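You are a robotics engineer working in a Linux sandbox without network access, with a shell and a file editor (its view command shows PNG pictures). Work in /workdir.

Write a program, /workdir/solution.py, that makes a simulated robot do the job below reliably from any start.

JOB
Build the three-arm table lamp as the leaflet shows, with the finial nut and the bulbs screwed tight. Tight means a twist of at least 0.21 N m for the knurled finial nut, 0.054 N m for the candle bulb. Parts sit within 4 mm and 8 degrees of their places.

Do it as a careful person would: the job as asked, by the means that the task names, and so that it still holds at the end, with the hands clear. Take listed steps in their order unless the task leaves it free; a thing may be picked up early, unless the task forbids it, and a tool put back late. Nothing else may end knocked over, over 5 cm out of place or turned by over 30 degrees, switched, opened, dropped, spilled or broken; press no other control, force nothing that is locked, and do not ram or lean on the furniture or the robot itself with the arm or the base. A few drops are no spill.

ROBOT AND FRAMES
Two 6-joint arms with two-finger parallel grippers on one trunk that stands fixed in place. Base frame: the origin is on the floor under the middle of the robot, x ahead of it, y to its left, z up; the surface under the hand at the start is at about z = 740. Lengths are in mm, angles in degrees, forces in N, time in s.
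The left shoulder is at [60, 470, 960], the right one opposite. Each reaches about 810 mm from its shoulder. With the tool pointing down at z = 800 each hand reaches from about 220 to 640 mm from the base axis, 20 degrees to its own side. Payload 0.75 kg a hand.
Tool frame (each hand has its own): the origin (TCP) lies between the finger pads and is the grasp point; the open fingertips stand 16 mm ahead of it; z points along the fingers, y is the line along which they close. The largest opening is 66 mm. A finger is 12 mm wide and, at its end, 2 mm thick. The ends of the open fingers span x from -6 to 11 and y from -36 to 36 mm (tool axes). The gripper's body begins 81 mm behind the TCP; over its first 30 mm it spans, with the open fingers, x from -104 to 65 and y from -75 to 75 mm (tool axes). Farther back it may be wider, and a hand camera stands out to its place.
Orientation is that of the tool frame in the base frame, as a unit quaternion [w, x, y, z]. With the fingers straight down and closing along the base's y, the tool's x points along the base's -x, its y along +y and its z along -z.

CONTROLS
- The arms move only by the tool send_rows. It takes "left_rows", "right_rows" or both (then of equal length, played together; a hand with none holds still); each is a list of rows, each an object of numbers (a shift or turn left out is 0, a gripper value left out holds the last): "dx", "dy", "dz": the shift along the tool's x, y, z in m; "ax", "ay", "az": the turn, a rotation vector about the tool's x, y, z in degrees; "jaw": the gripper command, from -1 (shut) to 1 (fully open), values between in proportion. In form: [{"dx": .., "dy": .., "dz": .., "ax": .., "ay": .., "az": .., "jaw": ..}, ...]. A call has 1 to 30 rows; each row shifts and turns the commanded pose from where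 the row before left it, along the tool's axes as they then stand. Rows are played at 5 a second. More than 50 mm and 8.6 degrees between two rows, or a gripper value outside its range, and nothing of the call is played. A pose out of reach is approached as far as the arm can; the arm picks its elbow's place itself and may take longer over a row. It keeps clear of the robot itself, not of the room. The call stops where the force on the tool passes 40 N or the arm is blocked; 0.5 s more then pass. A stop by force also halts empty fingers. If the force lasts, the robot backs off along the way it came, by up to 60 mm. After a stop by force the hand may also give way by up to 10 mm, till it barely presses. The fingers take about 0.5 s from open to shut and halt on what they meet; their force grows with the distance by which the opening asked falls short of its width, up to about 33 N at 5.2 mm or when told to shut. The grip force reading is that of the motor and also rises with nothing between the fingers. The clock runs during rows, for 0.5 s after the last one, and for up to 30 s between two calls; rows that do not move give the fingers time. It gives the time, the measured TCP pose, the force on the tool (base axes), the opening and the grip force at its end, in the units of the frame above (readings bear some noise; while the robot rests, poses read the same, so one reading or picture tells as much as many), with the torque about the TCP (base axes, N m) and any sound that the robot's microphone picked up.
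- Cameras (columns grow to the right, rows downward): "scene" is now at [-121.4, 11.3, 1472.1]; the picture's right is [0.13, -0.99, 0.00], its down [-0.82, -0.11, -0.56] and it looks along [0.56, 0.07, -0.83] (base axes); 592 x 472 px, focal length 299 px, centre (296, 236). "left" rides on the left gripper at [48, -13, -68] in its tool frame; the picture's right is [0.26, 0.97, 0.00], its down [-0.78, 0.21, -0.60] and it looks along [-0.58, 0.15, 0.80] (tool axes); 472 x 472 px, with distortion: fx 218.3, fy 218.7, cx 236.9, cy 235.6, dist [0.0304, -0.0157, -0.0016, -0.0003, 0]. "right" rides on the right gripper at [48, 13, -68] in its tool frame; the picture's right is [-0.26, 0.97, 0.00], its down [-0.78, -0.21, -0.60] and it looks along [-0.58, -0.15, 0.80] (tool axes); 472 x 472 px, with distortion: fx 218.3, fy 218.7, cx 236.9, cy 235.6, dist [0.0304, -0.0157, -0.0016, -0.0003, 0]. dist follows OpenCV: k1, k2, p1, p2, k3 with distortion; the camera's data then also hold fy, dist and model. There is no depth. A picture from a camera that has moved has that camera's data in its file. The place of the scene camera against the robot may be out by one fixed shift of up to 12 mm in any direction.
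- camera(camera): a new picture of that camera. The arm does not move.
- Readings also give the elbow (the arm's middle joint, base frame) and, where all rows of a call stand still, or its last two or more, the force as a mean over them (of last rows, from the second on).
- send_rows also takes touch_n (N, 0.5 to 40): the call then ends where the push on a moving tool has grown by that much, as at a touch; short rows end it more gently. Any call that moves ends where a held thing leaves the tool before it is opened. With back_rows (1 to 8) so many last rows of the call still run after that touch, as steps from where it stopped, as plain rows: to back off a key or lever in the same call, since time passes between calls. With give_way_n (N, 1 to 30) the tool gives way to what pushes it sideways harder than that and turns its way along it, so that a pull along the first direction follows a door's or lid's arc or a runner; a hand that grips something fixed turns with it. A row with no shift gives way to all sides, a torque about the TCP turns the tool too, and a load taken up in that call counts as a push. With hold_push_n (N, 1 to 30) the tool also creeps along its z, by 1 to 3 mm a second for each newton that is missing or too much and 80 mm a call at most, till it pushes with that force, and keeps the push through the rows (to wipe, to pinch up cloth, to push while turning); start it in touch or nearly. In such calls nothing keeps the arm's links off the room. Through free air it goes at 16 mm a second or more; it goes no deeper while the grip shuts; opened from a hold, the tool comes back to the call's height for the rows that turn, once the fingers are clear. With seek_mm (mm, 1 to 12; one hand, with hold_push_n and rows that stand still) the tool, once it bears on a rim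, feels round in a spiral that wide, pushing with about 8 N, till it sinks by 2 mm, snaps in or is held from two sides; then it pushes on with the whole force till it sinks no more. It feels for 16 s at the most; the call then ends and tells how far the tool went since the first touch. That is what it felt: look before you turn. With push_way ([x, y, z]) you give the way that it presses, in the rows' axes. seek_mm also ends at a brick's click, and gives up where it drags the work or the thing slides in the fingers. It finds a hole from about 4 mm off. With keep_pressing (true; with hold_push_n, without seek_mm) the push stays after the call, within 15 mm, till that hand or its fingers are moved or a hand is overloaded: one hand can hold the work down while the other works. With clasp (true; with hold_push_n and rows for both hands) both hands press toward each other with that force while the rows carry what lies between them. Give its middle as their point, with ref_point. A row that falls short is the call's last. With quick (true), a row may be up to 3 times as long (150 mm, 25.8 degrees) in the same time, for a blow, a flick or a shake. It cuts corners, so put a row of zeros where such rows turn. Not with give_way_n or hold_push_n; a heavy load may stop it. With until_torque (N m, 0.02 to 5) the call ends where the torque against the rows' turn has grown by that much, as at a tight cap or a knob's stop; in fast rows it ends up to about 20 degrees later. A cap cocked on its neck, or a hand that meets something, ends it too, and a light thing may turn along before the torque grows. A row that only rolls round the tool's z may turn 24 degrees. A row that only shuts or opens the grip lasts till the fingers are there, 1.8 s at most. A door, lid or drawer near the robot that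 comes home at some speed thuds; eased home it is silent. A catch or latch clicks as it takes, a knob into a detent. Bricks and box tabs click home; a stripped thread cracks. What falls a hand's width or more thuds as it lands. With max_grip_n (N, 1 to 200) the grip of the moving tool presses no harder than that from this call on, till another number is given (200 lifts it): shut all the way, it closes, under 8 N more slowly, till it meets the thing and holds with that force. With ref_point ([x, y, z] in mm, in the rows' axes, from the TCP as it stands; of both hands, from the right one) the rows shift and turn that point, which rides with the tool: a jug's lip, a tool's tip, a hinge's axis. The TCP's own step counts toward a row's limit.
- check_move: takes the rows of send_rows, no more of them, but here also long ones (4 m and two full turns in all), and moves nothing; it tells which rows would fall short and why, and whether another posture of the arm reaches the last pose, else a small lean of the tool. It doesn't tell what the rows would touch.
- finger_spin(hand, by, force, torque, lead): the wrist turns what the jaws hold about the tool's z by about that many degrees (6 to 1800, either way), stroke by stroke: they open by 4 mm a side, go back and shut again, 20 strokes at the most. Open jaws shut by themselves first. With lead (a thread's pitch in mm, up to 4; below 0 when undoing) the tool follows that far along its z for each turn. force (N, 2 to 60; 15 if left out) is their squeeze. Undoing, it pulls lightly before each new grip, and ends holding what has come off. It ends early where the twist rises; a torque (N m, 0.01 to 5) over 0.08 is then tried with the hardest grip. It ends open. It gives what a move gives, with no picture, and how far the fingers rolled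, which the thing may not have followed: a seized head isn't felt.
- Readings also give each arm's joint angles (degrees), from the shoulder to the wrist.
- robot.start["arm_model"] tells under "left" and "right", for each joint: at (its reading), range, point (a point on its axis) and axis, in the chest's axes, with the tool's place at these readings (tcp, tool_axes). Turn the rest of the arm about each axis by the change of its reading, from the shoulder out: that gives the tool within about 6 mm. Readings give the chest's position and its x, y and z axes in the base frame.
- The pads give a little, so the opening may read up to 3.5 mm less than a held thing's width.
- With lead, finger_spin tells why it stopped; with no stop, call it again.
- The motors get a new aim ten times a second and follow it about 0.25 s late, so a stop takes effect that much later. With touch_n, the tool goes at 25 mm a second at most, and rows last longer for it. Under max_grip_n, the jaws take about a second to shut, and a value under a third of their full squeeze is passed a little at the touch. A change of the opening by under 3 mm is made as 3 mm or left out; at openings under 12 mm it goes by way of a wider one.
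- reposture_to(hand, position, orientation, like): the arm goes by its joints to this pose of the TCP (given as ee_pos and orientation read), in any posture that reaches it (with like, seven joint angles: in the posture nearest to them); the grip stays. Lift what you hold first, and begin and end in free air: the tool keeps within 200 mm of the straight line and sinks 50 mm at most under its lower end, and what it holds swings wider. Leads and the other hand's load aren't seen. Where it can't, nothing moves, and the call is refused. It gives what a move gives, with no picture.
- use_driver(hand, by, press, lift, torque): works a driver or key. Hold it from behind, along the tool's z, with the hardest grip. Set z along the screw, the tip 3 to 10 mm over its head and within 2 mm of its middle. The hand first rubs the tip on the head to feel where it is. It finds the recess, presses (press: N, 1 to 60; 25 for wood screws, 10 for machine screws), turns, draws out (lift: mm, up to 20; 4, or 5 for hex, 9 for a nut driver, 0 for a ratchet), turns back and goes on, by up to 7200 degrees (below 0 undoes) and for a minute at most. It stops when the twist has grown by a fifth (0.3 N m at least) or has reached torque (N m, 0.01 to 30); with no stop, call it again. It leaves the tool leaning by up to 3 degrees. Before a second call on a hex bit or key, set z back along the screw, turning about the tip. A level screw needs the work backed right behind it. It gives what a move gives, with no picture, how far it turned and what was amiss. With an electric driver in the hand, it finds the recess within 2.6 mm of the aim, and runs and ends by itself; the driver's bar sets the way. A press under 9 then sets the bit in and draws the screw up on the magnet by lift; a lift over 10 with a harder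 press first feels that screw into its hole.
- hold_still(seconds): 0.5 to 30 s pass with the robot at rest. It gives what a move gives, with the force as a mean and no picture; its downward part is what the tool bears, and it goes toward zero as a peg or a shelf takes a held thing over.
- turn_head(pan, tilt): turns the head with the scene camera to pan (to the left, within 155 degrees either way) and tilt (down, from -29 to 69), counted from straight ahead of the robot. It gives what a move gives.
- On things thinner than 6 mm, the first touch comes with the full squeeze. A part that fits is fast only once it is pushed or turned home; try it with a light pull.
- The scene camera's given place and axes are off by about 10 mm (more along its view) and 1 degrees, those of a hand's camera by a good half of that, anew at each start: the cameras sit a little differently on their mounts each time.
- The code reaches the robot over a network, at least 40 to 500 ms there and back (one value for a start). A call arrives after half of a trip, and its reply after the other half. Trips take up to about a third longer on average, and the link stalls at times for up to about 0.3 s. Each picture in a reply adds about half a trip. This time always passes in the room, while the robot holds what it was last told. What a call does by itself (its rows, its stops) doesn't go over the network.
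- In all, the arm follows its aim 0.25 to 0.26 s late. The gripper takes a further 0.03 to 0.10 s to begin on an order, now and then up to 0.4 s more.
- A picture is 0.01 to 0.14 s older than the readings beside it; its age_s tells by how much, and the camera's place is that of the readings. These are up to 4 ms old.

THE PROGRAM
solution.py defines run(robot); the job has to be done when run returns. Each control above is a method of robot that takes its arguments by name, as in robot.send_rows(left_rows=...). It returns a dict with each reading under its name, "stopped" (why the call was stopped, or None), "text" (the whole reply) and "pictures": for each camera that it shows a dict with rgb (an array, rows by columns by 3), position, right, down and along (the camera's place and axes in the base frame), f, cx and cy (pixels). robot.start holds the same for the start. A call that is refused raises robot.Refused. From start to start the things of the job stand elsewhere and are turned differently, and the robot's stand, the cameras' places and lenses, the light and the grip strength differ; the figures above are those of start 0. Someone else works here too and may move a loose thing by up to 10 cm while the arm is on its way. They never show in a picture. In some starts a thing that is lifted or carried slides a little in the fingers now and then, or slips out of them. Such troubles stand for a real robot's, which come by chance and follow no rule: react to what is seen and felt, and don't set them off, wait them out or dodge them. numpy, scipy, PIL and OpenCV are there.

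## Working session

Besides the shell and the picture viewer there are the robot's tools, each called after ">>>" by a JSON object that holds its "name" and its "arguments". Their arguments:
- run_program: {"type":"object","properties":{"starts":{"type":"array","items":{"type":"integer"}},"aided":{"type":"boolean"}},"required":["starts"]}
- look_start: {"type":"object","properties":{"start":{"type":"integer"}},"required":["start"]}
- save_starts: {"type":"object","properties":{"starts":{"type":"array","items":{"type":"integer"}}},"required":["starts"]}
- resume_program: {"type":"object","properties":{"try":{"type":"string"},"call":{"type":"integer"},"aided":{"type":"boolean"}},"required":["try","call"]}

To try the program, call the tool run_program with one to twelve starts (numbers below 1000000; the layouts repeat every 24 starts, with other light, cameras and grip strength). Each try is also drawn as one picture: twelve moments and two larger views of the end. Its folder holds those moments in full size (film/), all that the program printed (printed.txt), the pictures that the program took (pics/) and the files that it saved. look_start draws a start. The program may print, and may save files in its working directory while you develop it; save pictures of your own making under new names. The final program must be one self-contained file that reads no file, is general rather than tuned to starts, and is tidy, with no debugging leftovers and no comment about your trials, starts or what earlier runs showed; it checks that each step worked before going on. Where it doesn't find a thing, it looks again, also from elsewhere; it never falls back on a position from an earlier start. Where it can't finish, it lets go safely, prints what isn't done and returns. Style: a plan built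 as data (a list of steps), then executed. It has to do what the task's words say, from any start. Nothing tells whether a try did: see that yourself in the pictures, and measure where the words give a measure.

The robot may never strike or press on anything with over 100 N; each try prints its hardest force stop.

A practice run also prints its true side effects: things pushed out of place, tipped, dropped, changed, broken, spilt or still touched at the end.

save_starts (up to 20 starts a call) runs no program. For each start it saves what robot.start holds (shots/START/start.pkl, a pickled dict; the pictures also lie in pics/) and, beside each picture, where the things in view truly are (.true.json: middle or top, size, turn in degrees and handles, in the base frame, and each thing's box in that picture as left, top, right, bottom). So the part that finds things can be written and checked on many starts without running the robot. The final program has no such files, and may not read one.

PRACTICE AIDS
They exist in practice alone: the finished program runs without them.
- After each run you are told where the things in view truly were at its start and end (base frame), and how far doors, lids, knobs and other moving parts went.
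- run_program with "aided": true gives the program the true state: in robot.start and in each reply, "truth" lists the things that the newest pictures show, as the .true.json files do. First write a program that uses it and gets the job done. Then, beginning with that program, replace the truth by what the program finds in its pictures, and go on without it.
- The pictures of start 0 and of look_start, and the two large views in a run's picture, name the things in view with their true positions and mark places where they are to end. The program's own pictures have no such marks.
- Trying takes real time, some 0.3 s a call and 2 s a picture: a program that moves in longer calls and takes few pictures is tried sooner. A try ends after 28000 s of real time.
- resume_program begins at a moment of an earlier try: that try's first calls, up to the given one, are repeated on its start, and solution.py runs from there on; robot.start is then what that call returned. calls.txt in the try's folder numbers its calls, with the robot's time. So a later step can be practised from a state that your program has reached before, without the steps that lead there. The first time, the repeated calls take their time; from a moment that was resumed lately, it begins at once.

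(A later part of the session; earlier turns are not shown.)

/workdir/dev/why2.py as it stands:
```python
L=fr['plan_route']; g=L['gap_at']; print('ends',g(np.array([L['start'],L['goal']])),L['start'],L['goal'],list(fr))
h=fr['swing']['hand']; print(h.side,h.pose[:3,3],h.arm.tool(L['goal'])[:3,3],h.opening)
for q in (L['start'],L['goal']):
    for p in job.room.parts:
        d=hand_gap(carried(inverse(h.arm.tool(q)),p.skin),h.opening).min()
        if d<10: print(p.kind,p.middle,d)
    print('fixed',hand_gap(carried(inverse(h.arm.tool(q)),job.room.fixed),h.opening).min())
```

```bash
cd /workdir/dev; sed -n 1,290p src/70_job*
```

```text
# ------------------------------------------------------------------ handling the parts

# Joint angles, the same for either arm: well above the table, and from which the cameras see all of it.
PARKED = np.array([0.0, -22.0, 108.0, 0.0, 94.0, 0.0])
SURVEY = np.array([[17, -5, 119, -35, 51, -132], [25, 27, 69, -32, 95, -71], [36, 8, 98, -29, 85, -69],
                   [16, 43, 36, 23, 114, -50], [-25, -4, 111, 37, 85, -4], [30, 22, 70, 18, 82, -7],
                   [59, -10, 112, -20, 86, 7], [44, 13, 84, -8, 74, 25], [26, 32, 65, 37, 98, 27],
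                   [22, 21, 88, 61, 50, 77], [24, 39, 51, 41, 87, 99], [34, 10, 96, 33, 48, 138]], float)
NEARBY = leaps_along((X, (-9, 0, 9)), (Y, (-9, 0, 9)))
SLIDES = leaps_along((X, (-5, 0, 5)), (Z, (-5, 0, 5)), (4, (-14, 0, 14)))
SEEN, WELL_SEEN = 0.2, 0.36     # shares of a part's lines that must show
PECKS, PECK_STEP = 18, 2.8


def pinch(part):
    """The frame in the tool at which the fingers grip a part."""
    return shift(FINGERTIP - UP * grip_on(part).depth)


def visible(part):
    """Which of the six ways to move show in a picture; a ball's tilt doesn't."""
    return np.array([1, 1, 1] + [part.kind != "bead"] * 3)


class Hunch:
    """The odds of a seat being so far from where it was seen.  A camera judges least well along its line of sight."""

    PLAY = 1.1

    def __init__(self, line_of_sight):
        self.places, along = grid_over((-6, -6), (6.1, 6.1), 0.25), unit(line_of_sight * [1, 1, 0])
        self.odds = (5 + (self.places @ along / 1.5) ** 2 + (self.places @ np.cross(UP, along) / 0.9) ** 2) ** -3.5

    def likeliest(self):
        return self.places.reshape(-1, 3)[ndimage.gaussian_filter(self.odds, 3).argmax()]

    def rule_out(self, place):
        self.odds *= 1 - 0.9 * ramp(length(self.places - place), self.PLAY + 0.4, self.PLAY - 0.4)


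class Worker:
    """Finds, takes and puts down parts, and checks each of these by sight and feel."""

    def __init__(self, robot):
        self.hands = [Hand(robot, side) for side in ("left", "right")]
        self.room = self.planner = self.foot = None
        self.attempt = None     # the tool pose at which a hand last set out to take or leave something

    # Getting about.

    def swing(self, hand, joints, opening=None):
        obstacles, load = self.room.obstacles([hand.load]), hand.load and hand.load.seat_skin
        hand.swing(plan_route(hand.arm, hand.joints, joints, lambda way: obstacles.gap(hand.arm, way, hand.opening, load)),
                   opening)

    def park(self, hand):
        if effort(hand.joints, PARKED) > 40:
            self.swing(hand, PARKED)

    def travel(self, hand, joints, opening=None):
        """Takes a hand to a posture, with the other one out of its way."""
        if np.isnan(joints).any():
            raise Trouble(f"the {hand.side} hand can't reach there")
        self.park(self.hands[hand is self.hands[0]])
        self.swing(hand, joints, opening)

    def back_out(self, hand, speed=0.4):
        way_out, hand.way_out = hand.way_out, None
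        if way_out is not None:
            hand.glide(way_out, speed)

    # Looking.

    def look_from(self, hand, postures):
        views = []
        for joints in postures:
            try:
                self.travel(hand, joints, None if hand.load else FULL_OPENING)
            except Trouble:
                continue
            views.append(hand.look())
        return views

    def search(self, part):
        """Looks for a part that isn't seen where it should be: first near there, then all over the table."""
        near, find = np.array([*part.middle[:2], MAT_TOP]), self.find_lamp if part is self.foot else self.find_part
        hand = min(self.hands, key=lambda hand: length(near - hand.arm.shoulder) + 400 * bool(hand.load))
        views = self.look_from(hand, self.planner.outlooks(hand, near, 5, 290 if part is self.foot else 190))
        if not find(part, Volume(views, self.room.mat, near - 150, near + 150), WELL_SEEN):
            views += [view for hand in self.hands for view in self.look_from(hand, SURVEY)]
            if not find(part, Volume(views, self.room.mat, *WORK_SPACE), SEEN + 0.05):
                raise Trouble(f"the {part.kind} isn't to be found")
        part.lost = False

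    def find_part(self, part, volume, enough):
        others = self.room.besides([part])
        if part.host and fit([part], nearest_views(volume.views, part.middle, 5), part.pose, [2, 2, 2, 1, 1, 2], others).support > enough:
            return True
        for found in volume.find([part.kind], others, self.room.fixed, [RESTS]):
            if found.support > enough + 0.04:
                part.seat, part.host, part.fallen = found.seat, None, found.fallen
                return True
        return False

    def find_lamp(self, foot, volume, enough):
        """Tries the lamp, turned every way, where it stood and wherever the colours suit its foot."""
        lamp, axes, fits = self.room.family(foot), shift(foot.pose[:3, 3]), []
        turns = range(-60, 60, 10) if self.planner.mounted("hub") else [0]
        for guess in [foot] + [guesses[0] for guesses in volume.guesses("foot", 0, True)][:3]:
            leaps = [np.r_[(guess.pose - axes)[:2, 3], 0, 0, 0, turn] for turn in turns]
            views = nearest_views(volume.views, guess.middle, 4)[::-1]
            tried = [fit(lamp, views[-1:], axes, [5, 5, 1, 0, 0, 4], (), (9, 4, 2), leap) for leap in leaps]
            leap = max(tried, key=lambda found: found.support).step
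            fits.append(fit(lamp, views, axes, [3, 3, 1, 0, 0, 2], self.room.besides(lamp), leap=leap))
        best = max(fits, key=lambda found: found.support)
        if best.support > enough:
            foot.move(best.motion)
        return best.support > enough

    def locate(self, part, views):
        """Measures a part that lies on the table.  Drops the earlier pictures if it has moved since."""
        afloat, standing = self.room.mat.afloat(part), abs(part.pose[Z, Z]) > 0.995
        if abs(afloat) < 2.5:
            part.move(shift(0, 0, -afloat))
        tilt, turn = (0.3, 3 * (part.kind in ("hub", "arm"))) if standing else (4, 5)
        spread = [3, 3, 0.8 if abs(afloat) < 2.5 else 3, tilt, tilt, turn]
        found = best_fit([part], views, shift(part.middle), spread, self.room.besides([part]), NEARBY, WELL_SEEN)
        if len(views) > 1 and found.latest < 0.5 * found.support:
            del views[:-1]
            return self.locate(part, views)
        if found.support < SEEN:
            part.lost = True
            raise Trouble(f"the {part.kind} isn't where it was")
        part.move(found.motion)

    def locate_lamp(self, views, point, host=None, turns=()):
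        """Measures the lamp, most exactly at this point, and then the host's play on it."""
        self.foot.move(shift(0, 0, MAT_TOP - self.foot.pose[Z, 3]))
        lamp, axes = self.room.family(self.foot), shift(point)
        turning = 1.5 if any(part.kind == "hub" for part in lamp) else 0
        leaps = [to_step(inverse(axes) @ turned_about(self.foot.middle, turn) @ axes) for turn in turns]
        found = best_fit(lamp, views, axes, [2, 2, 1, 0.3, 0.3, turning], self.room.besides(lamp),
                         [*leaps, *NEARBY], WELL_SEEN + 0.05 if leaps else SEEN + 0.05)
        if found.lines < 60:
            return
        if min(found.support, found.latest + 0.05) < SEEN:
            self.foot.lost = True
            raise Trouble("the lamp isn't where it was")
        self.foot.move(axes @ from_step(found.step * [1, 1, 1, 0, 0, 1]) @ inverse(axes))
        if host not in (None, self.foot):
            family = self.room.family(host)
            spread = [0.4, 0.4, 0.4, 0.8, 0.8, 2] if host.kind == "hub" else [0.3, 0.3, 0.4, 0, 0.4, 1.5]
            host.move(fit(family, views, host.pose, spread, self.room.besides(family), (3, 1.5, 1.2)).motion)

    def note_load(self, hand, view, spread):
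        """Measures how the held part sits in the fingers, and notes how it looks there."""
        part, others = hand.load, self.room.besides([hand.load])
        part.move(fit([part], [view], hand.pose @ pinch(part), visible(part) * spread, others, (5, 2.5, 1.2)).motion)
        hand.tracing = Tracing(part, view, others)

    def examine(self, hand):
        """Looks whether the held part has slid in the fingers, and how far.  Returns the picture."""
        part, view = hand.load, hand.look()
        if hand.opening < grip_on(part).width * 0.6:
            raise Trouble(f"the {part.kind} has left the fingers")
        axes, others, unmoved = hand.pose @ pinch(part), self.room.besides([part]), hand.tracing.kept(view)
        if unmoved < 0.7:
            spread, leaps = visible(part) * [2.5, 0.5, 2.5, 1, 5, 1], visible(part) * SLIDES
            found = best_fit([hand.tracing], [view], axes, spread, others, leaps, 0.6 * hand.tracing.support)
            if found.support / hand.tracing.support < 0.4 > unmoved:
                found = best_fit([part], [view], axes, spread, others, leaps, 1)
            elif found.support / hand.tracing.support < unmoved + 0.1:
                return view
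            part.move(found.motion)
            self.note_load(hand, view, 0.25 * np.abs(found.step))
        return view

    # Taking and putting down.

    def close_on(self, part, transfer):
        """Comes up to a part, measuring it on the way, and grips it."""
        hand, grip, views = transfer.hand, grip_on(part), []
        self.attempt = part.pose @ transfer.grasp
        self.travel(hand, hand.arm.joints_for(backed(self.attempt, 65)), transfer.openings[0])
        hand.way_out = hand.pose
        for distance in (30, 10, 0):
            views.append(hand.look())
            if part in self.room.family(self.foot):
                self.locate_lamp(views[-2:], carried(part.pose, UP * grip.height), part)
            else:
                self.locate(part, views)
            hand.glide(backed(part.pose @ transfer.grasp, distance), free=distance > 0)
        hand.shut(grip.force)
        if not -5 < hand.opening - grip.width < 3.5:
            hand.open(transfer.openings[0])
            part.lost = part.host is None
            raise Trouble(f"the fingers didn't close on the {part.kind}")

    def take(self, part, transfer):
        hand = transfer.hand
        self.close_on(part, transfer)
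        miss = to_step(inverse(hand.pose @ pinch(part)) @ part.pose @ transfer.grasp @ pinch(part))
        centred = from_step(miss * [1, 0, 1, 0, 1, 0])      # the fingers have pushed it to their middle
        part.seat, part.host = pinch(part) @ centred @ inverse(transfer.grasp @ pinch(part)), hand
        hand.load, hand.way_out = part, raised(hand.pose, 45)
        self.note_load(hand, hand.look(), [0.7, 0.4, 0.7, 0.7, 1.5, 0.7])
        self.back_out(hand, 0.15)
        self.examine(hand)

    def let_go(self, hand, opening):
        hand.glide(hand.pose, free=False)
        hand.open(opening)
        hand.load, hand.way_out = None, backed(hand.pose, 50)
        self.back_out(hand)

    def set_down(self, hand, goal, opening):
        """Puts the held part on the mat."""
        part = hand.load
        self.travel(hand, hand.arm.joints_for(goal.tool(part, 32)))
        self.examine(hand)
        hand.way_out = hand.pose
        hand.glide(goal.tool(part, 10))
        hand.glide(goal.tool(part, -3), 0.12, free=False)
        self.examine(hand)
        if goal.offset(part)[Z] > 4.5:
            raise Trouble(f"the {part.kind} doesn't come down to the mat")
        part.put(shift(goal.offset(part) * [1, 1, 0]) @ goal.pose, None)
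        self.let_go(hand, opening)
        self.locate(part, [hand.look()])

    def put_on(self, hand, goal, opening):
        """Lowers the held part onto its seat on the lamp, feeling for it round where it is seen."""
        part, views = hand.load, []

        def measure():
            views.append(self.examine(hand))
            self.locate_lamp(views[:1] + views[1:][-1:], carried(goal.pose, UP * goal.entry), goal.host)

        self.travel(hand, hand.arm.joints_for(self.planner.viewpoint(hand, goal, goal.tool(part, goal.entry + 32))))
        measure()
        hand.glide(goal.tool(part, goal.entry + 28))
        hunch = Hunch(part.middle - hand.camera[:3, 3])
        for count in range(PECKS):
            hand.way_out, aim = goal.tool(part, goal.entry + 24), hunch.likeliest()
            for above in (13, 5):
                hand.glide(goal.tool(part, goal.entry + above, aim))
                if count % 3 == 0:
                    measure()
            entered = self.peck(hand, goal, aim)
            landing = goal.offset(part) * [1, 1, 0]
            if self.catch_thread(hand, goal) if goal.turn else entered and self.push_home(hand, goal, landing):
                break
            hunch.rule_out(landing)
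        else:
            raise Trouble(f"the {part.kind} won't go on")
        part.put(goal.pose, goal.host)
        part.fallen = False
        self.let_go(hand, opening)
        self.confirm(part, hand.look())

    def peck(self, hand, goal, aim):
        """Lowers the held part by small steps till it is held up.  Returns whether it has gone past the entry."""
        part, lags = hand.load, []
        for target in np.arange(goal.offset(part)[Z] - PECK_STEP, goal.entry - 20, -PECK_STEP):
            hand.glide(goal.tool(part, target, aim), 0.12, free=False)
            height = goal.offset(part)[Z]
            lags.append(height - target)
            if height < goal.entry - 4.5 or lags[-1] - min(lags) > grip_on(part).give:
                break
        return height < max(goal.entry - 4.5, goal.entry / 2 + 0.5)

    def push_home(self, hand, goal, landing):
        """Slides a part that has entered down to its seat, or else off again.  Returns whether it is home."""
        part = hand.load
        for target in [*np.arange(goal.entry - 22, 8, -45), -3.5]:
            hand.glide(goal.tool(part, target, landing), 0.15, free=False)
            self.examine(hand)
            if goal.offset(part)[Z] > (target + 8 if target > 0 else min(4, goal.entry / 2 + 0.5)):
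                hand.glide(goal.tool(part, goal.entry + 13, landing), 0.2, free=False)
                return False
        return True

    def catch_thread(self, hand, goal):
        """Turns the held part on, and tries it with a light pull.  Turns it back if it has come along."""
        centre = hand.load.pose[:3, 3]
        hand.twirl(centre, goal.turn, -2.5, 0.4)
        rest = hand.pose
        hand.glide(raised(rest, 7.5), 0.12, free=False)
```

```bash
cd /workdir/dev; sed -n 291,560p src/70_job*
```

```text
        if (hand.pose - rest)[Z, 3] < 3.2:
            return True
        hand.glide(raised(rest, 14), 0.2)
        hand.twirl(centre, -goal.turn, free=True)
        return False

    def confirm(self, part, view):
        """Checks that a part which has been let go sits on its seat."""
        self.locate_lamp([view], part.middle, part.host)
        turning = 2 * (part.kind in ("hub", "arm"))
        found = fit([part], [view], part.pose, [1.5, 1.5, 2, 2, 2, turning], self.room.besides([part]))
        if found.support < SEEN:
            part.lost = True
            raise Trouble(f"the {part.kind} isn't seen on its seat")
        part.move(turned_about(part.pose[:3, 3], found.step[5]))

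    def bring(self, part, goal):
        """Takes a part to its goal, by way of the mat if no one grasp serves at both ends."""
        for _ in range(3):
            if part.host not in self.hands:
                self.take(part, self.planner.next_leg(part, goal)[0])
            transfer, leg = self.planner.next_leg(part, goal)
            turned = replace(leg, seat=leg.seat @ spin(Z, transfer.spin))
            self.attempt = turned.pose @ transfer.grasp
            (self.put_on if leg.host else self.set_down)(transfer.hand, turned, transfer.openings[1])
            if leg is goal:
                return
        raise Trouble(f"the {part.kind} doesn't get to its place")

    def shove(self, handles, moved, motions, speed):
        """Grips the lamp by one of the handles, and takes a part of it through a row of motions."""
        handle, transfer = self.planner.handle(handles, moved, motions)
        hand = transfer.hand
        self.close_on(handle, transfer)
        poses = motions @ hand.pose
        try:
            hand.trace(poses[1:], speed, free=False)
            lag = (poses[-1] - hand.pose)[:3, 3] * [1, 1, 0]
            if 5 < length(lag) < 35:
                hand.glide(shift(lag) @ poses[-1], speed, free=False)
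        finally:
            moved.move(motions[length((poses - hand.pose)[:, :3, 3]).argmin()])
            self.let_go(hand, transfer.openings[1])
        self.locate_lamp([hand.look()], handle.middle, moved)

    def unload(self, for_good=False):
        """Puts down what the hands hold, to be taken anew.  An upright arm is better kept, as it would topple."""
        for part in [hand.load for hand in self.hands if hand.load]:
            if for_good or part.kind != "arm" or part.fallen:
                self.bring(part, self.planner.nearest_place(part))

    def shun_attempt(self):
        if self.attempt is not None:
            self.planner.shunned.append(self.attempt)
        self.attempt = None

    def regroup(self):
        """After trouble: backs out of tight places, and finds what has left the fingers or its place."""
        for hand in self.hands:
            if hand.load and hand.opening < grip_on(hand.load).width * 0.6:
                hand.load.put(hand.load.pose, None)
                hand.load.lost, hand.load = True, None
            self.back_out(hand, 0.25)
        for part in self.room.parts:
            if part.lost:
                self.search(part)


# ------------------------------------------------------------------ the job

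@dataclass
class Thread:
    pitch: float
    home: float             # the part's height on its host when it is tight
    force: float
    twist: float            # what it is tightened to, in N m, unless the fingers slip before that
    least: float            # what the job asks for


THREADS = dict(nut=Thread(1.25, 150, 200, 0.285, 0.21), bulb=Thread(2.8, 30.6, 13, 0.12, 0.054))
WRIST_FRICTION, FIRM = 0.035, 0.085     # in N m; a part that takes a firm twist has come down on its seat
SHORT_STROKE, HARD_STROKES = [9] * 5, 7


class Job(Worker):
    """The steps of the plan.  Each can be begun anew after trouble, and does only what is left of it."""

    site = None

    def survey(self):
        """Looks all over the table with both hands, calibrates the arms from these pictures and finds the parts."""
        views = []
        for joints, hand in itertools.product(SURVEY, self.hands):
            hand.swing([joints], FULL_OPENING)
            views.append(hand.look())
        arms = [hand.arm for hand in self.hands]
        spots = calibrate(arms, views)
        for arm in arms:
            balance_colours(arm, views)
        mat, leaflet = Mat(views), leaflet_points(views, spots)
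        volume = Volume(views, mat, *WORK_SPACE)
        parts = volume.find(list(Counter(COUNTS).elements()), [], leaflet, FINDING)
        standing = [part for part in parts if part.kind not in ("arm", "shade") and part.pose[Z, Z] > 0.99]
        bottoms = np.array([part.pose[:3, 3] for part in standing])
        level = levelling(bottoms, mat.floor(bottoms), (4, 2, 1))
        for arm in arms:
            arm.level = level @ arm.level
        for part in parts:
            part.move(level)
        missing = Counter(COUNTS) - Counter(part.kind for part in parts)
        if missing["foot"]:
            raise Trouble("the foot isn't to be found")
        racks = [carried(shift(*part.pose[:2, 3], MAT_TOP) @ spin(Z, bearing(part.pose[:3, X])), SHAPES["rack"].skin)
                 for part in parts if part.kind == "arm"]
        fixed = np.vstack([leaflet, volume.cloths(parts), *racks])
        parts += [Part(kind, shift(bottoms.mean(0)), lost=True) for kind in missing.elements()]
        self.room = Room(mat, parts, fixed)
        self.planner = Planner(self.room, self.hands)
        self.foot = self.planner.foot

    def mount(self, kind, count=1):
        """Sees to it that so many parts of this kind sit on the lamp."""
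        if len(self.planner.mounted(kind)) < count:
            if kind == "arm" and count > 1 and not any(hand.load for hand in self.hands):
                self.turn_hub(self.planner.turn_for_arm())
            self.bring(*self.planner.choose(kind)[1:])

    def set_aside(self, needs_moving):
        for part in [hand.load for hand in self.hands if hand.load] + self.planner.loose():
            if part.host or needs_moving(part):
                self.bring(part, self.planner.place_aside(part, self.site))

    def draw_foot(self):
        """Clears a lane, and slides the foot by its stem to where the hands reach over the whole lamp."""
        if self.site is None:
            self.site = self.planner.site()
        self.set_aside(lambda part: part.kind != "arm" and self.planner.blocks(part, self.site, FOOT_RADIUS + 25))
        for _ in range(3):
            way = (self.site - self.foot.pose[:3, 3]) * [1, 1, 0]
            if length(way) > 7:
                self.shove(self.planner.mounted("stem"), self.foot, shift(np.linspace(0, way, 29)), 0.2)
        self.site = self.foot.pose[:3, 3]

    def make_room(self):
        """Sets aside what would be hard to take once the lamp has its arms."""
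        self.set_aside(lambda part: self.planner.in_the_way(part, self.site))

    def turn_hub(self, turn):
        if abs(turn) > 5:
            motions = turned_about(self.foot.pose[:3, 3], np.linspace(0, turn, 29))
            self.shove(self.planner.mounted("arm"), self.planner.mounted("hub")[0], motions, 0.4)

    def face_arms(self):
        self.turn_hub(self.planner.turn_to_face(self.planner.mounted("hub")[0]))

    def tighten(self, kind):
        """Screws home the part of this kind that was put on last, stroke by stroke."""
        for part in self.room.family(self.foot):
            if part.kind == kind and not part.tight:
                self.screw(part, THREADS[kind])

    def screw(self, part, thread):
        """Runs a part down in long strokes, and goes on in short ones once it resists, so that slipping fingers stay on."""
        hand, grasp, arc = self.planner.stroke(part)
        long_stroke, twists = np.diff(np.linspace(0, arc, int(arc / 50) + 2)), [part.twist]
        self.travel(hand, hand.arm.joints_for(withdrawn(shift(part.pose[:3, 3]) @ grasp, hand)), FULL_OPENING)
        hand.way_out = hand.pose
        self.follow_thread(part, thread, hand.look())
        hand.glide(shift(part.pose[:3, 3] + 4 * UP) @ grasp)
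        for _ in range(int((part.seat[Z, 3] - thread.home) / thread.pitch * 360 / arc) + 5 + HARD_STROKES):
            self.follow_thread(part, thread, hand.look())
            hand.settle(shift(part.pose[:3, 3]) @ grasp)
            hand.shut(thread.force)
            try:
                steps = SHORT_STROKE[:arc // 9] if twists[-1] > FIRM else long_stroke
                turned, twist = self.stroke(hand, part, thread, steps, thread.twist if twists[-1] > FIRM else FIRM)
            finally:
                hand.open(grip_on(part).width + 14)
                hand.way_out = withdrawn(hand.pose, hand)
            twists.append(twist)
            done = twist > thread.twist or np.sum(np.array(twists) > FIRM) > HARD_STROKES
            if done:
                break
            hand.twirl(part.pose[:3, 3], turned, free=True)
            hand.way_out = withdrawn(hand.pose, hand)
        hand.open(FULL_OPENING)
        self.back_out(hand)
        self.follow_thread(part, thread, hand.look())
        part.tight = done and part.seat[Z, 3] < thread.home + 2
        if not part.tight:
            raise Trouble(f"the {part.kind} doesn't get tight")
        if part.twist < thread.least:
            print(f"The {part.kind} isn't quite tight: the fingers slip on it at {part.twist:.2f} N m.")

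    def follow_thread(self, part, thread, view):
        """Measures how far down its thread the part has come."""
        self.locate_lamp([view], part.middle, part.host, turns=(-20, -10))
        found = fit([part], [view], part.pose, [0.3, 0.3, 0.7, 0, 0, 0], self.room.besides([part]), (4, 2, 1.2))
        part.seat = raised(part.seat, max(found.step[Z], thread.home - part.seat[Z, 3]))

    def stroke(self, hand, part, thread, steps, enough):
        """Turns the gripped part clockwise by steps.  Returns how far, and the greatest twist it took near its home."""
        grip, start, turned, sunk, most = grip_on(part), hand.pose, 0.0, 0.0, 0.0
        if abs(hand.opening - grip.width) > 5:
            raise Trouble(f"the fingers didn't close on the {part.kind}")
        centre = carried(start, carried(inverse(start) @ part.pose, UP * grip.height) * [1, 0, 1])
        for step in steps:
            sinking, shares = min(thread.pitch * step / 360, part.seat[Z, 3] - thread.home), np.linspace(0, 1, 12)[1:]
            hand.trace(shift(0, 0, -sunk - sinking * shares) @ turned_about(centre, -turned - step * shares) @ start, 0.8, False)
            part.seat, turned, sunk = raised(part.seat, -sinking), turned + step, sunk + sinking
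            if part.seat[Z, 3] < thread.home + 2:
                most = max(most, -hand.twist - WRIST_FRICTION)
                part.twist = max(part.twist, most)
            if most > enough:
                break
        return turned, most

    def finish(self):
        for hand in self.hands:
            self.park(hand)

    def give_up(self):
        """Puts down what the hands hold, and takes them clear."""
        self.unload(for_good=True)
        self.finish()


PLAN = [("survey",), ("mount", "stem"), ("mount", "bead"), ("draw_foot",), ("make_room",), ("mount", "hub"),
        *[("mount", "arm", count) for count in (1, 2, 3)], ("face_arms",), ("mount", "cover"), ("mount", "nut"), ("tighten", "nut"),
        *[("mount", kind, count) for kind in ("pan", "sleeve") for count in (1, 2, 3)],
        *[step for count in (1, 2, 3) for step in (("mount", "bulb", count), ("tighten", "bulb"))],
        *[("mount", "shade", count) for count in (1, 2, 3)], ("finish",)]
ATTEMPTS = 6


def carry_out(job, step):
    """Tries a step till it has worked."""
    for attempt in range(ATTEMPTS):
        try:
            if job.room:
                job.regroup()
            if attempt % 2:
                job.unload()
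            getattr(job, step[0])(*step[1:])
            job.attempt = None
            return True
        except Trouble as trouble:
            print("At", *step, "-", trouble)
            job.shun_attempt()
    return False


def run(robot):
    job = Job(robot)
    for number, step in enumerate(PLAN):
        if not carry_out(job, step):
            print("Not done:", "; ".join(" ".join(map(str, left)) for left in PLAN[number:]))
            if job.room:
                carry_out(job, ("give_up",))
            return
    print("The lamp is built.")
```

```bash
cd /workdir/dev; cat dry.py; cat why.py; cat wrap.py; cat build.py
```

```text
import lib,sys,time
from lib import *
PIC=dict(rgb=np.zeros((472,472,3),np.uint8),f=218.3,fy=218.7,cx=236.9,cy=235.6,dist=[0.0304,-0.0157,-0.0016,-0.0003,0])
verbose='-v' in sys.argv; LOG=[]
class FakeHand(Hand):
    def __init__(s,robot,side):
        s.side,s.arm=side,Arm(side); s.trim=np.zeros(6); s.lag=np.zeros(12); s.doubt=np.eye(12); s.motors=SURVEY[-1].copy(); s.aim=s.motors.copy(); s.way=np.zeros(6); s.sag=np.zeros(6); s.opening=66; s.load=s.tracing=s.view=s.way_out=None; s.twist=0; s.clock=0; s.pics=0
    def learn(s): pass
    def send(s,aims,opening=None,**k):
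        s.motors=aims[-1].copy(); s.aim=s.motors.copy(); s.clock+=len(aims)*.2+.8
        if opening is not None: s.opening=opening if opening>0 else GRIPS[min(JOB.room.besides([JOB.foot]),key=lambda p:length(carried(p.pose,[0,0,GRIPS[p.kind].height])-carried(s.pose,FINGERTIP-UP*GRIPS[p.kind].depth))).kind].width
        s.twist=-.04-sum(.3 for p in JOB.room.family(JOB.foot) if p.kind in THREADS and not p.tight and p.seat[2,3]<THREADS[p.kind].home+.3)
    def look(s):
        s.pics+=1; s.clock+=.4; s.view=View(s.arm,PIC,s.joints,s.opening); return s.view
lib.Hand=FakeHand
lib.fit=lambda *a,**k:Fit(np.zeros(6),np.eye(4),.6,.6,300)
lib.best_fit=lib.fit
Worker.note_load=lambda *a:None
Worker.examine=lambda s,h:h.look()
ps=Planner.stroke
def pstroke(s,p):
    r=ps(s,p); LOG.append(f'stroke:{r[0].side[0]}{angle_between(r[1][:3,2],-UP):.0f}/{r[2]}'); return r
Planner.stroke=pstroke
nl=Planner.next_leg
def next_leg(s,part,goal):
    t=time.time(); tr,leg=nl(s,part,goal); held=part.host in s.hands
    if not held:
        lean=angle_between((part.pose@tr.grasp)[:3,2],-UP); LOG.append(f"{part.kind}{'' if leg.host else '>' if leg is goal else '~'}:{tr.hand.side[0]}{lean:.0f}/{tr.cost:.0f}"+(f'[{time.time()-t:.0f}s]' if time.time()-t>3 else ''))
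    if verbose: print(part.kind,'held' if held else 'loose',part.middle,'->',leg.pose[:3,3],tr.hand.side,round(tr.cost,1),tr.openings,round(time.time()-t,1))
    return tr,leg
Planner.next_leg=next_leg
Worker.catch_thread=lambda s,h,g:(h.twirl(h.load.pose[:3,3],g.turn,-1),True)[1]
Worker.peck=lambda s,h,g,a:(h.glide(g.tool(h.load,max(g.entry-5,0))),True)[1]
sv=Worker.shove
def shove(s,h,m,mo,sp): LOG.append(f'shove-{m.kind}{bearing(mo[-1][:3,0]):.0f}'); sv(s,h,m,mo,sp)
Worker.shove=shove
def layout(n):
    if os.path.exists(f'room_{n}.pkl'): return room_of(n)
    j=job_of(sorted(glob.glob(f'/workdir/runs/*_start{n}/state_1.pkl'))[-1].split('/')[-2],1); return j.room,[h.arm.__dict__ for h in j.hands]
ims=[]
for n in map(int,[a for a in sys.argv[2:] if a!='-v']):
    room,arms=layout(n); JOB=job=Job(None); t=time.process_time(); LOG.clear()
    for h,a in zip(job.hands,arms): h.arm.__dict__.update(a)
    job.room=room; job.planner=Planner(room,job.hands); job.foot=job.planner.foot; f0=job.foot.pose[:2,3]; im=None
    for step in PLAN[1:]:
        try: job.regroup(); getattr(job,step[0])(*step[1:])
        except Trouble as e:
            LOG.append(f'FAIL {step} {e}')
            import traceback; tb=e.__traceback__; fr={}
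            while tb: fr[tb.tb_frame.f_code.co_name]=tb.tb_frame.f_locals; tb=tb.tb_next
            if verbose: exec(open('why2.py' if 'plan_route' in fr else 'why.py').read())
            break
        if step==('face_arms',): im=topview(room,text=str(n))
    ims.append(im if im is not None else topview(room,text=f'{n} fail'))
    print(n,f0.round(),'->',job.site[:2] if job.site is not None else None,'cpu',round(time.process_time()-t),'sim',round(sum(h.clock for h in job.hands)),'pics',sum(h.pics for h in job.hands),' '.join(LOG),flush=True)
montage(ims,sys.argv[1],3)
if 'plan_route' in fr:
    L=fr['plan_route']; print('route',L['ends'],L['at_ends'],L['arm'].tool(L['ends'])[:,:3,3],len(L['nodes']),len(L['known']),sum(v for (i,j),v in L['known'].items() if i==0),sum(v for (i,j),v in L['known'].items() if j==1),list(fr))
elif 'next_leg' in fr:
    L=fr['next_leg']; part=L['part']; goal=L['goal']; O=room.obstacles([part]); print(part.kind,part.middle,part.pose[:3,2],goal.pose[:3,3])
    for name,W in (('take',job.planner.ways_to_take(part,part.pose,O)),('give',job.planner.ways_to_give(part,goal,grasps_of(part.kind),job.hands))):
        for h in job.hands:
            out=[]
            for row in range(len(W.least[h])):
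                ok=np.isfinite(W.least[h][row])
                if ok.any():
                    J=W.joints[h][row,ok]; g=(W.obstacles.gap(h.arm,J.reshape(-1,6),min(66,W.width+8),enough=10).reshape(J.shape[:2])+W.slack); k=g.min(1).argmax(); out.append(f'{row}:{ok.sum()}:{g[k].min():.0f}@{g[k].argmin()}')
            print(name,h.side,' '.join(out))
if 'plan_route' in fr:
    L=fr['plan_route']; a=L['arm']; P=a.tool(L['ends'][1])
    for name,f in (('up',lambda d:raised(P,d)),('back',lambda d:backed(P,d))):
        J=a.joints_for(np.array([f(d) for d in range(0,200,15)])); ok=~np.isnan(J).any(1); print(name,ok.astype(int),L['gap_at'](J[ok]))
    print(a.backward(np.array([raised(P,d) for d in range(0,200,30)])))
elif part.kind=='arm':
    T=giving(goal.pose@grasps_of('arm'),goal); print(goal.turn); 
    for r in (5,6): print(job.hands[1].arm.backward(np.array([t[0][r,0] for t in T]))[[0,4,-3,-1]])


# ================================================================== development wrapper
import pickle, time, traceback, os
from PIL import Image
np.set_printoptions(suppress=True, linewidth=200, precision=1, floatmode="fixed")
TRUE_NAMES={'lamp foot':'foot','brass stem':'stem','china bead':'bead','lamp hub':'hub','hub cover':'cover','lamp arm':'arm','drip pan':'pan','candle sleeve':'sleeve','tulip shade':'shade'}
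class Dev: job=None; n=0; last=None; truth=[]; out=None; crops=[]; records=[]; depth=0; number=0
def say(*a): print(f"{Dev.n:4d} {Dev.last['clock']:6.0f}",*a,file=Dev.out,flush=True)
def things_of(t):
    if isinstance(t,dict): return t['things'] if 'things' in t else [x for v in t.values() for x in things_of(v)]
    return [x for v in t for x in ([v] if 'name' in v else things_of(v))]
class Spy:
    def __init__(s,robot): s.r=robot; s.start=robot.start; s.Refused=robot.Refused; Dev.last=robot.start if 'clock' in robot.start else dict(clock=0)
    def __getattr__(s,name):
        def call(**kw):
            r=getattr(s.r,name)(**kw); Dev.n+=1
            if 'left_ee_pos' in r: Dev.last=r
            if r.get('truth') and name=='camera': Dev.truth=things_of(r['truth'])
            if r.get('stopped'): say('STOPPED',r['stopped'])
            for k in r:
                if 'sound' in k or 'out of reach' in k: say('NOTE',k,r[k])
            return r
        return call
def crop(v,parts,text,size=200,others=()):
    px=v.pixels(np.vstack([p.skin for p in parts])); px=px[(px>-500).all(1)]; px=np.clip(px,-20,492) if len(px) else np.zeros((1,2)); c=(px.min(0)+px.max(0))/2; r=max((px.max(0)-px.min(0)).max()/2*1.2,25); s=size/(2*r); o=c-r
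    im=cv2.warpAffine(np.clip((v.rgb/255)**.75*255,0,255).astype(np.uint8),np.array([[s,0,(.5-o[0])*s-.5],[0,s,(.5-o[1])*s-.5]]),(size,size),flags=cv2.INTER_LINEAR)
    L=sight(v,[(p.shape,p.pose) for p in parts],[(p.shape,p.pose) for p in others])
    for p in v.pixels(L.points):
        q=np.round((p-o+.5)*s-.5).astype(int)
        if (q>=0).all() and (q<size).all(): im[q[1],q[0]]=(255,0,0)
    cv2.putText(im,text,(2,12),0,.4,(0,0,0),3); cv2.putText(im,text,(2,12),0,.4,(255,255,255),1); return im
def flush_crops(name):
    if Dev.crops:
        ims=Dev.crops+[0*Dev.crops[0]]*(-len(Dev.crops)%8); Image.fromarray(np.vstack([np.hstack(ims[i:i+8]) for i in range(0,len(ims),8)])).save(f'crops_{name}.jpg',quality=88)
    pickle.dump(Dev.records,open(f'fits_{name}.pkl','wb')); Dev.crops=[]; Dev.records=[]
def true_of(part):
    T=[t for t in Dev.truth if TRUE_NAMES.get(t['name'])==part.kind]
    if not T: return ''
    c=lambda t:np.array(t['centre'],float); t=min(T,key=lambda t:length(c(t)-part.middle)); F=[t for t in Dev.truth if t['name']=='lamp foot']
    d=part.middle-c(t)
    return f"true {c(t)} tilt {t['tilt']}"+(f" relerr {d-(Dev.job.foot.middle-c(F[0]))}" if F and part.kind!='foot' else f" err {d}")
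def logged(name):
    inner=globals()[name]
    def outer(parts,views,axes,spread,others=(),*a,**k):
        Dev.depth+=1; t=time.process_time()
        try: f=inner(parts,views,axes,spread,others,*a,**k)
        finally: Dev.depth-=1
        import sys; who=sys._getframe(1).f_code.co_name
        if Dev.depth==0 and who not in('settle','kept','<listcomp>') and views and not(who=='find_lamp' and len(views)==1):
            parts=[getattr(p,'part',p) for p in parts]
            moved=[Part(p.kind,f.motion@p.pose) for p in parts]
            say('  ',who,parts[0].kind,f.step,f'sup {f.support:.2f}/{f.latest:.2f} n{f.lines}',true_of(moved[0]),f'{time.process_time()-t:.1f}s')
            Dev.records.append(dict(who=who,parts=[(p.kind,p.pose) for p in parts],others=[(p.kind,p.pose) for p in others],axes=axes,spread=spread,step=f.step,support=f.support,truth=Dev.truth,
                views=[(v.number,v.arm.side,v.joints,v.opening,v.focal,v.centre,v.distortion) for v in views]))
            Dev.crops.append(crop(views[-1],moved,f'{views[-1].number} {who[:9]} {parts[0].kind} {f.support:.2f}',others=others))
        return f
    globals()[name]=outer
logged('fit'); logged('best_fit'); Tracing.kind='tracing'
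def patch(cls,name,before=None,after=None):
    inner=getattr(cls,name)
    def outer(*a,**k):
        if before: before(*a,**k)
        r=inner(*a,**k)
        if after: after(r,*a,**k)
        return r
    setattr(cls,name,outer)
def keep(v,h):
    v.number=Dev.n; os.makedirs('views',exist_ok=True); pickle.dump((cv2.imencode('.png',v.rgb,[cv2.IMWRITE_PNG_COMPRESSION,1])[1],(v.number,v.arm.side,v.joints,v.opening,v.focal,v.centre,v.distortion),Dev.truth),open(f'views/{Dev.n}.pkl','wb'))
patch(Hand,'look',after=keep)
def feel(h): return f"F {np.array(Dev.last[h.side+'_wrist_force'])} w {h.opening}"
patch(Hand,'glide',after=lambda r,h,T,speed=.4,free=True:say('   glide',h.side,h.pose[:3,3],'miss',h.pose[:3,3]-T[:3,3],f'{length(to_step(inverse(T)@h.pose)[3:]):.1f}',feel(h)))
patch(Hand,'swing',after=lambda r,h,c,o=None:say('   swing',h.side,len(c),h.pose[:3,3],h.joints.round().astype(int),'miss',h.pose[:3,3]-h.arm.tool(c[-1])[:3,3]))
patch(Hand,'twirl',after=lambda r,h,c,d,*a,**k:say('   twirl',h.side,round(d),f'q6 {h.joints[5]:.0f} z {h.pose[2,3]:.1f} twist {-h.twist:.2f}',feel(h)))
def _tr(r,h,poses,speed=.4,free=True):
    import sys
    if sys._getframe(2).f_code.co_name=='stroke': say('   twirl',h.side,-1,f'q6 {h.joints[5]:.0f} z {h.pose[2,3]:.1f} twist {-h.twist:.2f}',feel(h),'miss',h.pose[:3,3]-poses[-1][:3,3])
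patch(Hand,'trace',after=_tr)
patch(Tracing,'kept',after=lambda r,s,v:say('   kept',s.part.kind,f'{r:.2f}',len(s.lines[0])))
patch(Planner,'stroke',after=lambda r,s,p:say(' stroke',p.kind,r[0].side,f'lean {angle_between(r[1][:3,2],-UP):.0f} arc',r[2],'span',s.spans(p.middle)))
patch(Hand,'shut',after=lambda r,h,f:say('   shut',h.side,feel(h),Dev.last[h.side+'_gripper_force']))
patch(Planner,'next_leg',after=lambda r,s,part,goal:say(' plan',part.kind,'held' if part.host in s.hands else 'loose',part.middle,'->',r[1].pose[:3,3],r[0].hand.side,f'lean {angle_between((r[1].pose@r[0].grasp)[:3,2],-UP):.0f} camera {"up" if (r[1].pose@r[0].grasp)[2,0]>0 else "down"} cost {r[0].cost:.0f}',np.array(r[0].openings,float)))
patch(Worker,'peck',after=lambda r,s,h,g,aim:say('  PECK',h.load.kind,np.array(aim)[:2],g.offset(h.load)-UP*g.entry,r))
patch(Worker,'search',before=lambda s,p:say(' SEARCH',p.kind,p.middle),after=lambda r,s,p:say(' FOUND',p.kind,p.middle,p.pose[:3,2],true_of(p)))
Dev.troubles=0
def _t(s,*a): say('TROUBLE',*a)
patch(Trouble,'__init__',before=_t)
def _g(job):
    Dev.troubles+=1
    if Dev.troubles>=MAX_TROUBLES: raise Done
patch(Worker,'shun_attempt',after=lambda r,job:_g(job))
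MAX_TROUBLES=6
Dev.moves=[]
def _b(h,path,speed=1.0,free=True,opening=None): h._was=dict(side=h.side,m0=h.motors.copy(),aim0=h.aim.copy(),way0=h.way.copy(),lag0=h.lag.copy(),trim=h.trim.copy(),target=np.array(path)[-1],speed=speed,free=free,load=h.load and h.load.kind)
def _a(r,h,*a,**k): Dev.moves.append(dict(h.__dict__.pop('_was'),m1=h.motors.copy(),aim1=h.aim.copy(),way1=h.way.copy(),n=Dev.n,F=Dev.last[h.side+'_wrist_force']))
patch(Hand,'follow',before=_b,after=_a)
def dump(job):
    P=job.room.parts; host=lambda p:None if p.host is None else p.host.side if p.host in job.hands else P.index(p.host)
    return dict(parts=[(p.kind,p.seat,host(p),p.support,p.lost,p.tight,p.fallen,p.twist) for p in P],fixed=job.room.fixed,mat=job.room.mat.__dict__,site=job.site,shunned=job.planner.shunned,n=Dev.n,
        hands=[({k:v for k,v in h.__dict__.items() if k not in('robot','arm','load','view','tracing')},h.arm.__dict__) for h in job.hands])
def restore(job,S):
    P=[Part(k,seat,None,sup,lost,tight=tight,**dict(zip(('fallen','twist'),rest))) for k,seat,_,sup,lost,tight,*rest in S['parts']]
    for p,e in zip(P,S['parts']):
        p.host=None if e[2] is None else job.hands[e[2]=='right'] if isinstance(e[2],str) else P[e[2]]
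        if isinstance(e[2],str): p.host.load=p
    mat=Mat.__new__(Mat); mat.__dict__.update(S['mat']); job.room=Room(mat,P,S['fixed']); job.planner=Planner(job.room,job.hands); job.foot=job.planner.foot; job.site=S['site']; job.planner.shunned=S['shunned']; Dev.n=S['n']
    for h,(d,a) in zip(job.hands,S['hands']): h.__dict__.update(d); h.trim=d.get('trim',d.get('gear_play')); h.arm.__dict__.update(a)
real_carry_out,real_run=carry_out,run
class Done(BaseException): pass
def carry_out(job,step):
    Dev.job=job; k=Dev.number; Dev.number+=1
    if RESUME and k==0:
        restore(job,pickle.load(open(RESUME[0],'rb')))
    if RESUME and k<RESUME[1]: return True
    if k>=STOP: raise Done
    if job.room: pickle.dump(dump(job),open(f'state_{k}.pkl','wb'))
    say('STEP',k,*step,f'cpu {time.process_time():.0f}')
    try: return real_carry_out(job,step)
    finally:
        flush_crops(k)
        if k==0 and job.room: say('found',' '.join(f'{p.kind}:{p.support:.2f}' for p in job.room.parts))
def run(robot):
    global RESUME,STOP
    Dev.out=open('log.txt','w'); RESUME=RESUMES.get(os.getcwd().split('_')[-1]) if robot.start.get('clock',9)>1 else None
    if RESUME: STOP=RESUME[2]
    if 'left_ee_pos' not in robot.start:
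        S=pickle.load(open(RESUME[0],'rb')); robot.start.update({f'{s}_{k}':v for s in('left','right') for k,v in dict(orientation=[0,0,1,0],ee_pos=[300,0,1000],gripper_width=66,torque=[0,0,0]).items()})
    try: real_run(Spy(robot))
    except Done: pickle.dump(dump(Dev.job),open(f'state_{STOP if Dev.troubles<MAX_TROUBLES else 98}.pkl','wb')); say('STEP',STOP,'(stop)')
    except Exception: say(traceback.format_exc()); print(traceback.format_exc()[-500:])
    pickle.dump(Dev.moves,open('moves.pkl','wb')); say('END',f'cpu {time.process_time():.0f}')
"""build.py final | dev [stop] [RUN:STEP[:STOP] ...] | exp RUN STEP FILE"""
import sys,glob,pickle
code=''.join(open(f).read() for f in sorted(glob.glob('/workdir/dev/src/*.py'))); a=sys.argv[1:]
def entry(run,step,stop=99):
    f=f'/workdir/runs/{run}/state_{step}.pkl'; print('resume',run,'call',pickle.load(open(f,'rb'))['n']); return run.split('_')[1],(f,int(step),int(stop))
if a[0]=='dev':
    stop=[x for x in a[1:] if ':' not in x]
    code+=f"\nRESUMES,STOP={dict(entry(*x.split(':')) for x in a[1:] if ':' in x)},{stop[0] if stop else 99}\n"+open('/workdir/dev/wrap.py').read()
if a[0]=='exp':
    code+=f"\nRESUMES,STOP={dict([entry(a[1],a[2])])},99\n"+open('/workdir/dev/wrap.py').read()
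    code+=open(a[3]).read()+f"\nJob.experiment=experiment; PLAN[{a[2]}:]=[('experiment',)]; ATTEMPTS=1; Job.give_up=lambda s:None\n"
compile(code,'solution.py','exec'); open('/workdir/solution.py','w').write(code)
```

```bash
cd /workdir/dev; export OPENBLAS_NUM_THREADS=1; time python3 dry.py d.png 21 -v 2>&1 | tail -60
```

```text
arm loose [ 533.69 -259.75  801.93] -> [ 433.39 -132.66  878.  ] right 5.0 (np.float64(27.0), np.float64(27.0)) 0.1
arm held [ 533.69 -259.75  845.97] -> [ 433.39 -132.66  878.  ] right 4.4 (np.int64(0), np.float64(27.0)) 0.0
arm loose [ 438.54 -260.84  801.9 ] -> [ 411.34 -110.61  878.  ] right 5.6 (np.float64(27.0), np.float64(27.0)) 0.1
arm held [ 438.54 -260.84  845.85] -> [ 411.34 -110.61  878.  ] right 4.3 (np.int64(0), np.float64(27.0)) 0.0
arm loose [ 628.52 -258.75  802.15] -> [ 411.34 -145.39  878.  ] right 15.5 (np.float64(27.0), np.float64(27.0)) 0.0
arm held [ 628.52 -258.75  845.79] -> [ 411.34 -145.39  878.  ] right 7.3 (np.int64(0), np.float64(27.0)) 0.0
cover loose [ 484.99 -249.99  756.  ] -> [ 416. -128.  885.] right 4.7 (np.float64(63.0), np.float64(63.0)) 0.5
cover held [ 484.99 -249.99  801.  ] -> [ 416. -128.  885.] right 0.7 (np.int64(0), np.float64(63.0)) 0.0
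nut loose [ 575.03 -290.1   765.25] -> [ 416. -128.  907.] right 3.5 (np.float64(44.0), np.float64(44.0)) 0.1
nut held [ 575.04 -290.11  810.25] -> [ 416. -128.  907.] right 0.0 (np.int64(0), np.float64(44.0)) 0.0
pan loose [634.2  192.01 756.79] -> [505.  10. 749.] left 9.2 (np.float64(66.0), np.float64(66.0)) 1.0
pan held [634.2  192.01 799.7 ] -> [485. -20. 749.] left 7.2 (np.int64(0), np.float64(66.0)) 0.4
pan loose [484.91 -20.08 754.7 ] -> [ 512.59 -153.88  888.  ] right 31.7 (np.float64(66.0), np.float64(66.0)) 0.3
pan held [484.91 -20.08 799.7 ] -> [ 512.59 -153.88  888.  ] right 0.6 (np.int64(0), np.float64(66.0)) 0.0
pan loose [443.95 190.08 756.45] -> [ 345.29 -198.71  888.  ] left 28.7 (np.float64(66.0), np.float64(66.0)) 0.1
pan held [444.   190.14 799.7 ] -> [ 345.29 -198.71  888.  ] left 9.5 (np.int64(0), np.float64(66.0)) 0.0
pan loose [539.12 191.13 756.69] -> [390.12 -31.41 888.  ] left 1.8 (np.float64(66.0), np.float64(66.0)) 0.1
pan held [539.12 191.13 799.7 ] -> [390.12 -31.41 888.  ] left 0.6 (np.int64(0), np.float64(66.0)) 0.0
sleeve loose [ 495.03 -340.01  763.  ] -> [ 512.59 -153.88  891.4 ] right 0.0 (np.float64(45.0), np.float64(45.0)) 0.1
sleeve held [ 495.03 -340.    808.  ] -> [ 512.59 -153.88  891.4 ] right 0.0 (np.int64(0), np.float64(45.0)) 0.0
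sleeve loose [404.93  90.06 763.  ] -> [ 345.29 -198.71  891.4 ] right 10.1 (np.float64(45.0), np.float64(45.0)) 0.2
sleeve held [405.02  90.02 808.  ] -> [ 345.29 -198.71  891.4 ] right 1.7 (np.int64(0), np.float64(45.0)) 0.0
sleeve loose [425.71  27.58 764.07] -> [390.12 -31.41 891.4 ] left 2.9 (np.float64(45.0), np.float64(45.0)) 0.2
sleeve held [425.71  27.58 808.  ] -> [390.12 -31.41 891.4 ] left 0.9 (np.int64(0), np.float64(45.0)) 0.0
bulb loose [ 581.69 -348.03  766.24] -> [ 512.59 -153.88  917.3 ] right 4.1 (np.float64(49.5), np.float64(49.5)) 0.1
bulb held [ 581.69 -348.02  811.43] -> [ 512.59 -153.88  917.3 ] right 3.9 (np.int64(0), np.float64(49.5)) 0.0
bulb loose [ 715.57 -295.76  766.83] -> [390.12 -31.41 917.3 ] right 7.0 (np.float64(49.5), np.float64(49.5)) 0.1
bulb held [ 715.57 -295.76  811.4 ] -> [390.12 -31.41 917.3 ] right 2.4 (np.int64(0), np.float64(49.5)) 0.0
bulb [ 676.26 -371.42  767.16] [-0.35  0.93 -0.14] [ 345.29 -198.71  917.3 ]
Traceback (most recent call last):
  File "/workdir/dev/dry.py", line 46, in <module>
    try: job.regroup(); getattr(job,step[0])(*step[1:])
                        ~~~~~~~~~~~~~~~~~~~~^^^^^^^^^^^
  File "/workdir/dev/src/70_job.py", line 416, in mount
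    self.bring(*self.planner.choose(kind)[1:])
    ~~~~~~~~~~^^^^^^^^^^^^^^^^^^^^^^^^^^^^^^^^
  File "/workdir/dev/src/70_job.py", line 311, in bring
    self.take(part, self.planner.next_leg(part, goal)[0])
                    ~~~~~~~~~~~~~~~~~~~~~^^^^^^^^^^^^
  File "/workdir/dev/dry.py", line 26, in next_leg
    t=time.time(); tr,leg=nl(s,part,goal); held=part.host in s.hands
                          ~~^^^^^^^^^^^^^
  File "/workdir/dev/src/60_planner.py", line 222, in next_leg
    raise Trouble(f"no way to bring the {part.kind} to its place")
lib.Trouble: no way to bring the bulb to its place

During handling of the above exception, another exception occurred:

Traceback (most recent call last):
  File "/workdir/dev/dry.py", line 51, in <module>
    if verbose: exec(open('why2.py' if 'plan_route' in fr else 'why.py').read())
                ~~~~^^^^^^^^^^^^^^^^^^^^^^^^^^^^^^^^^^^^^^^^^^^^^^^^^^^^^^^^^^^^
  File "<string>", line 5, in <module>
  File "/workdir/dev/src/55_grasp.py", line 44, in grasps_of
    return grasps_with(grip_on(part))
                       ~~~~~~~^^^^^^
  File "/workdir/dev/src/55_grasp.py", line 26, in grip_on
    return GRIPS["socket" if part.fallen else part.kind]
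                             ^^^^^^^^^^^
AttributeError: 'str' object has no attribute 'fallen'
real	1m40.870s
user	1m38.501s
sys	0m2.329s
```

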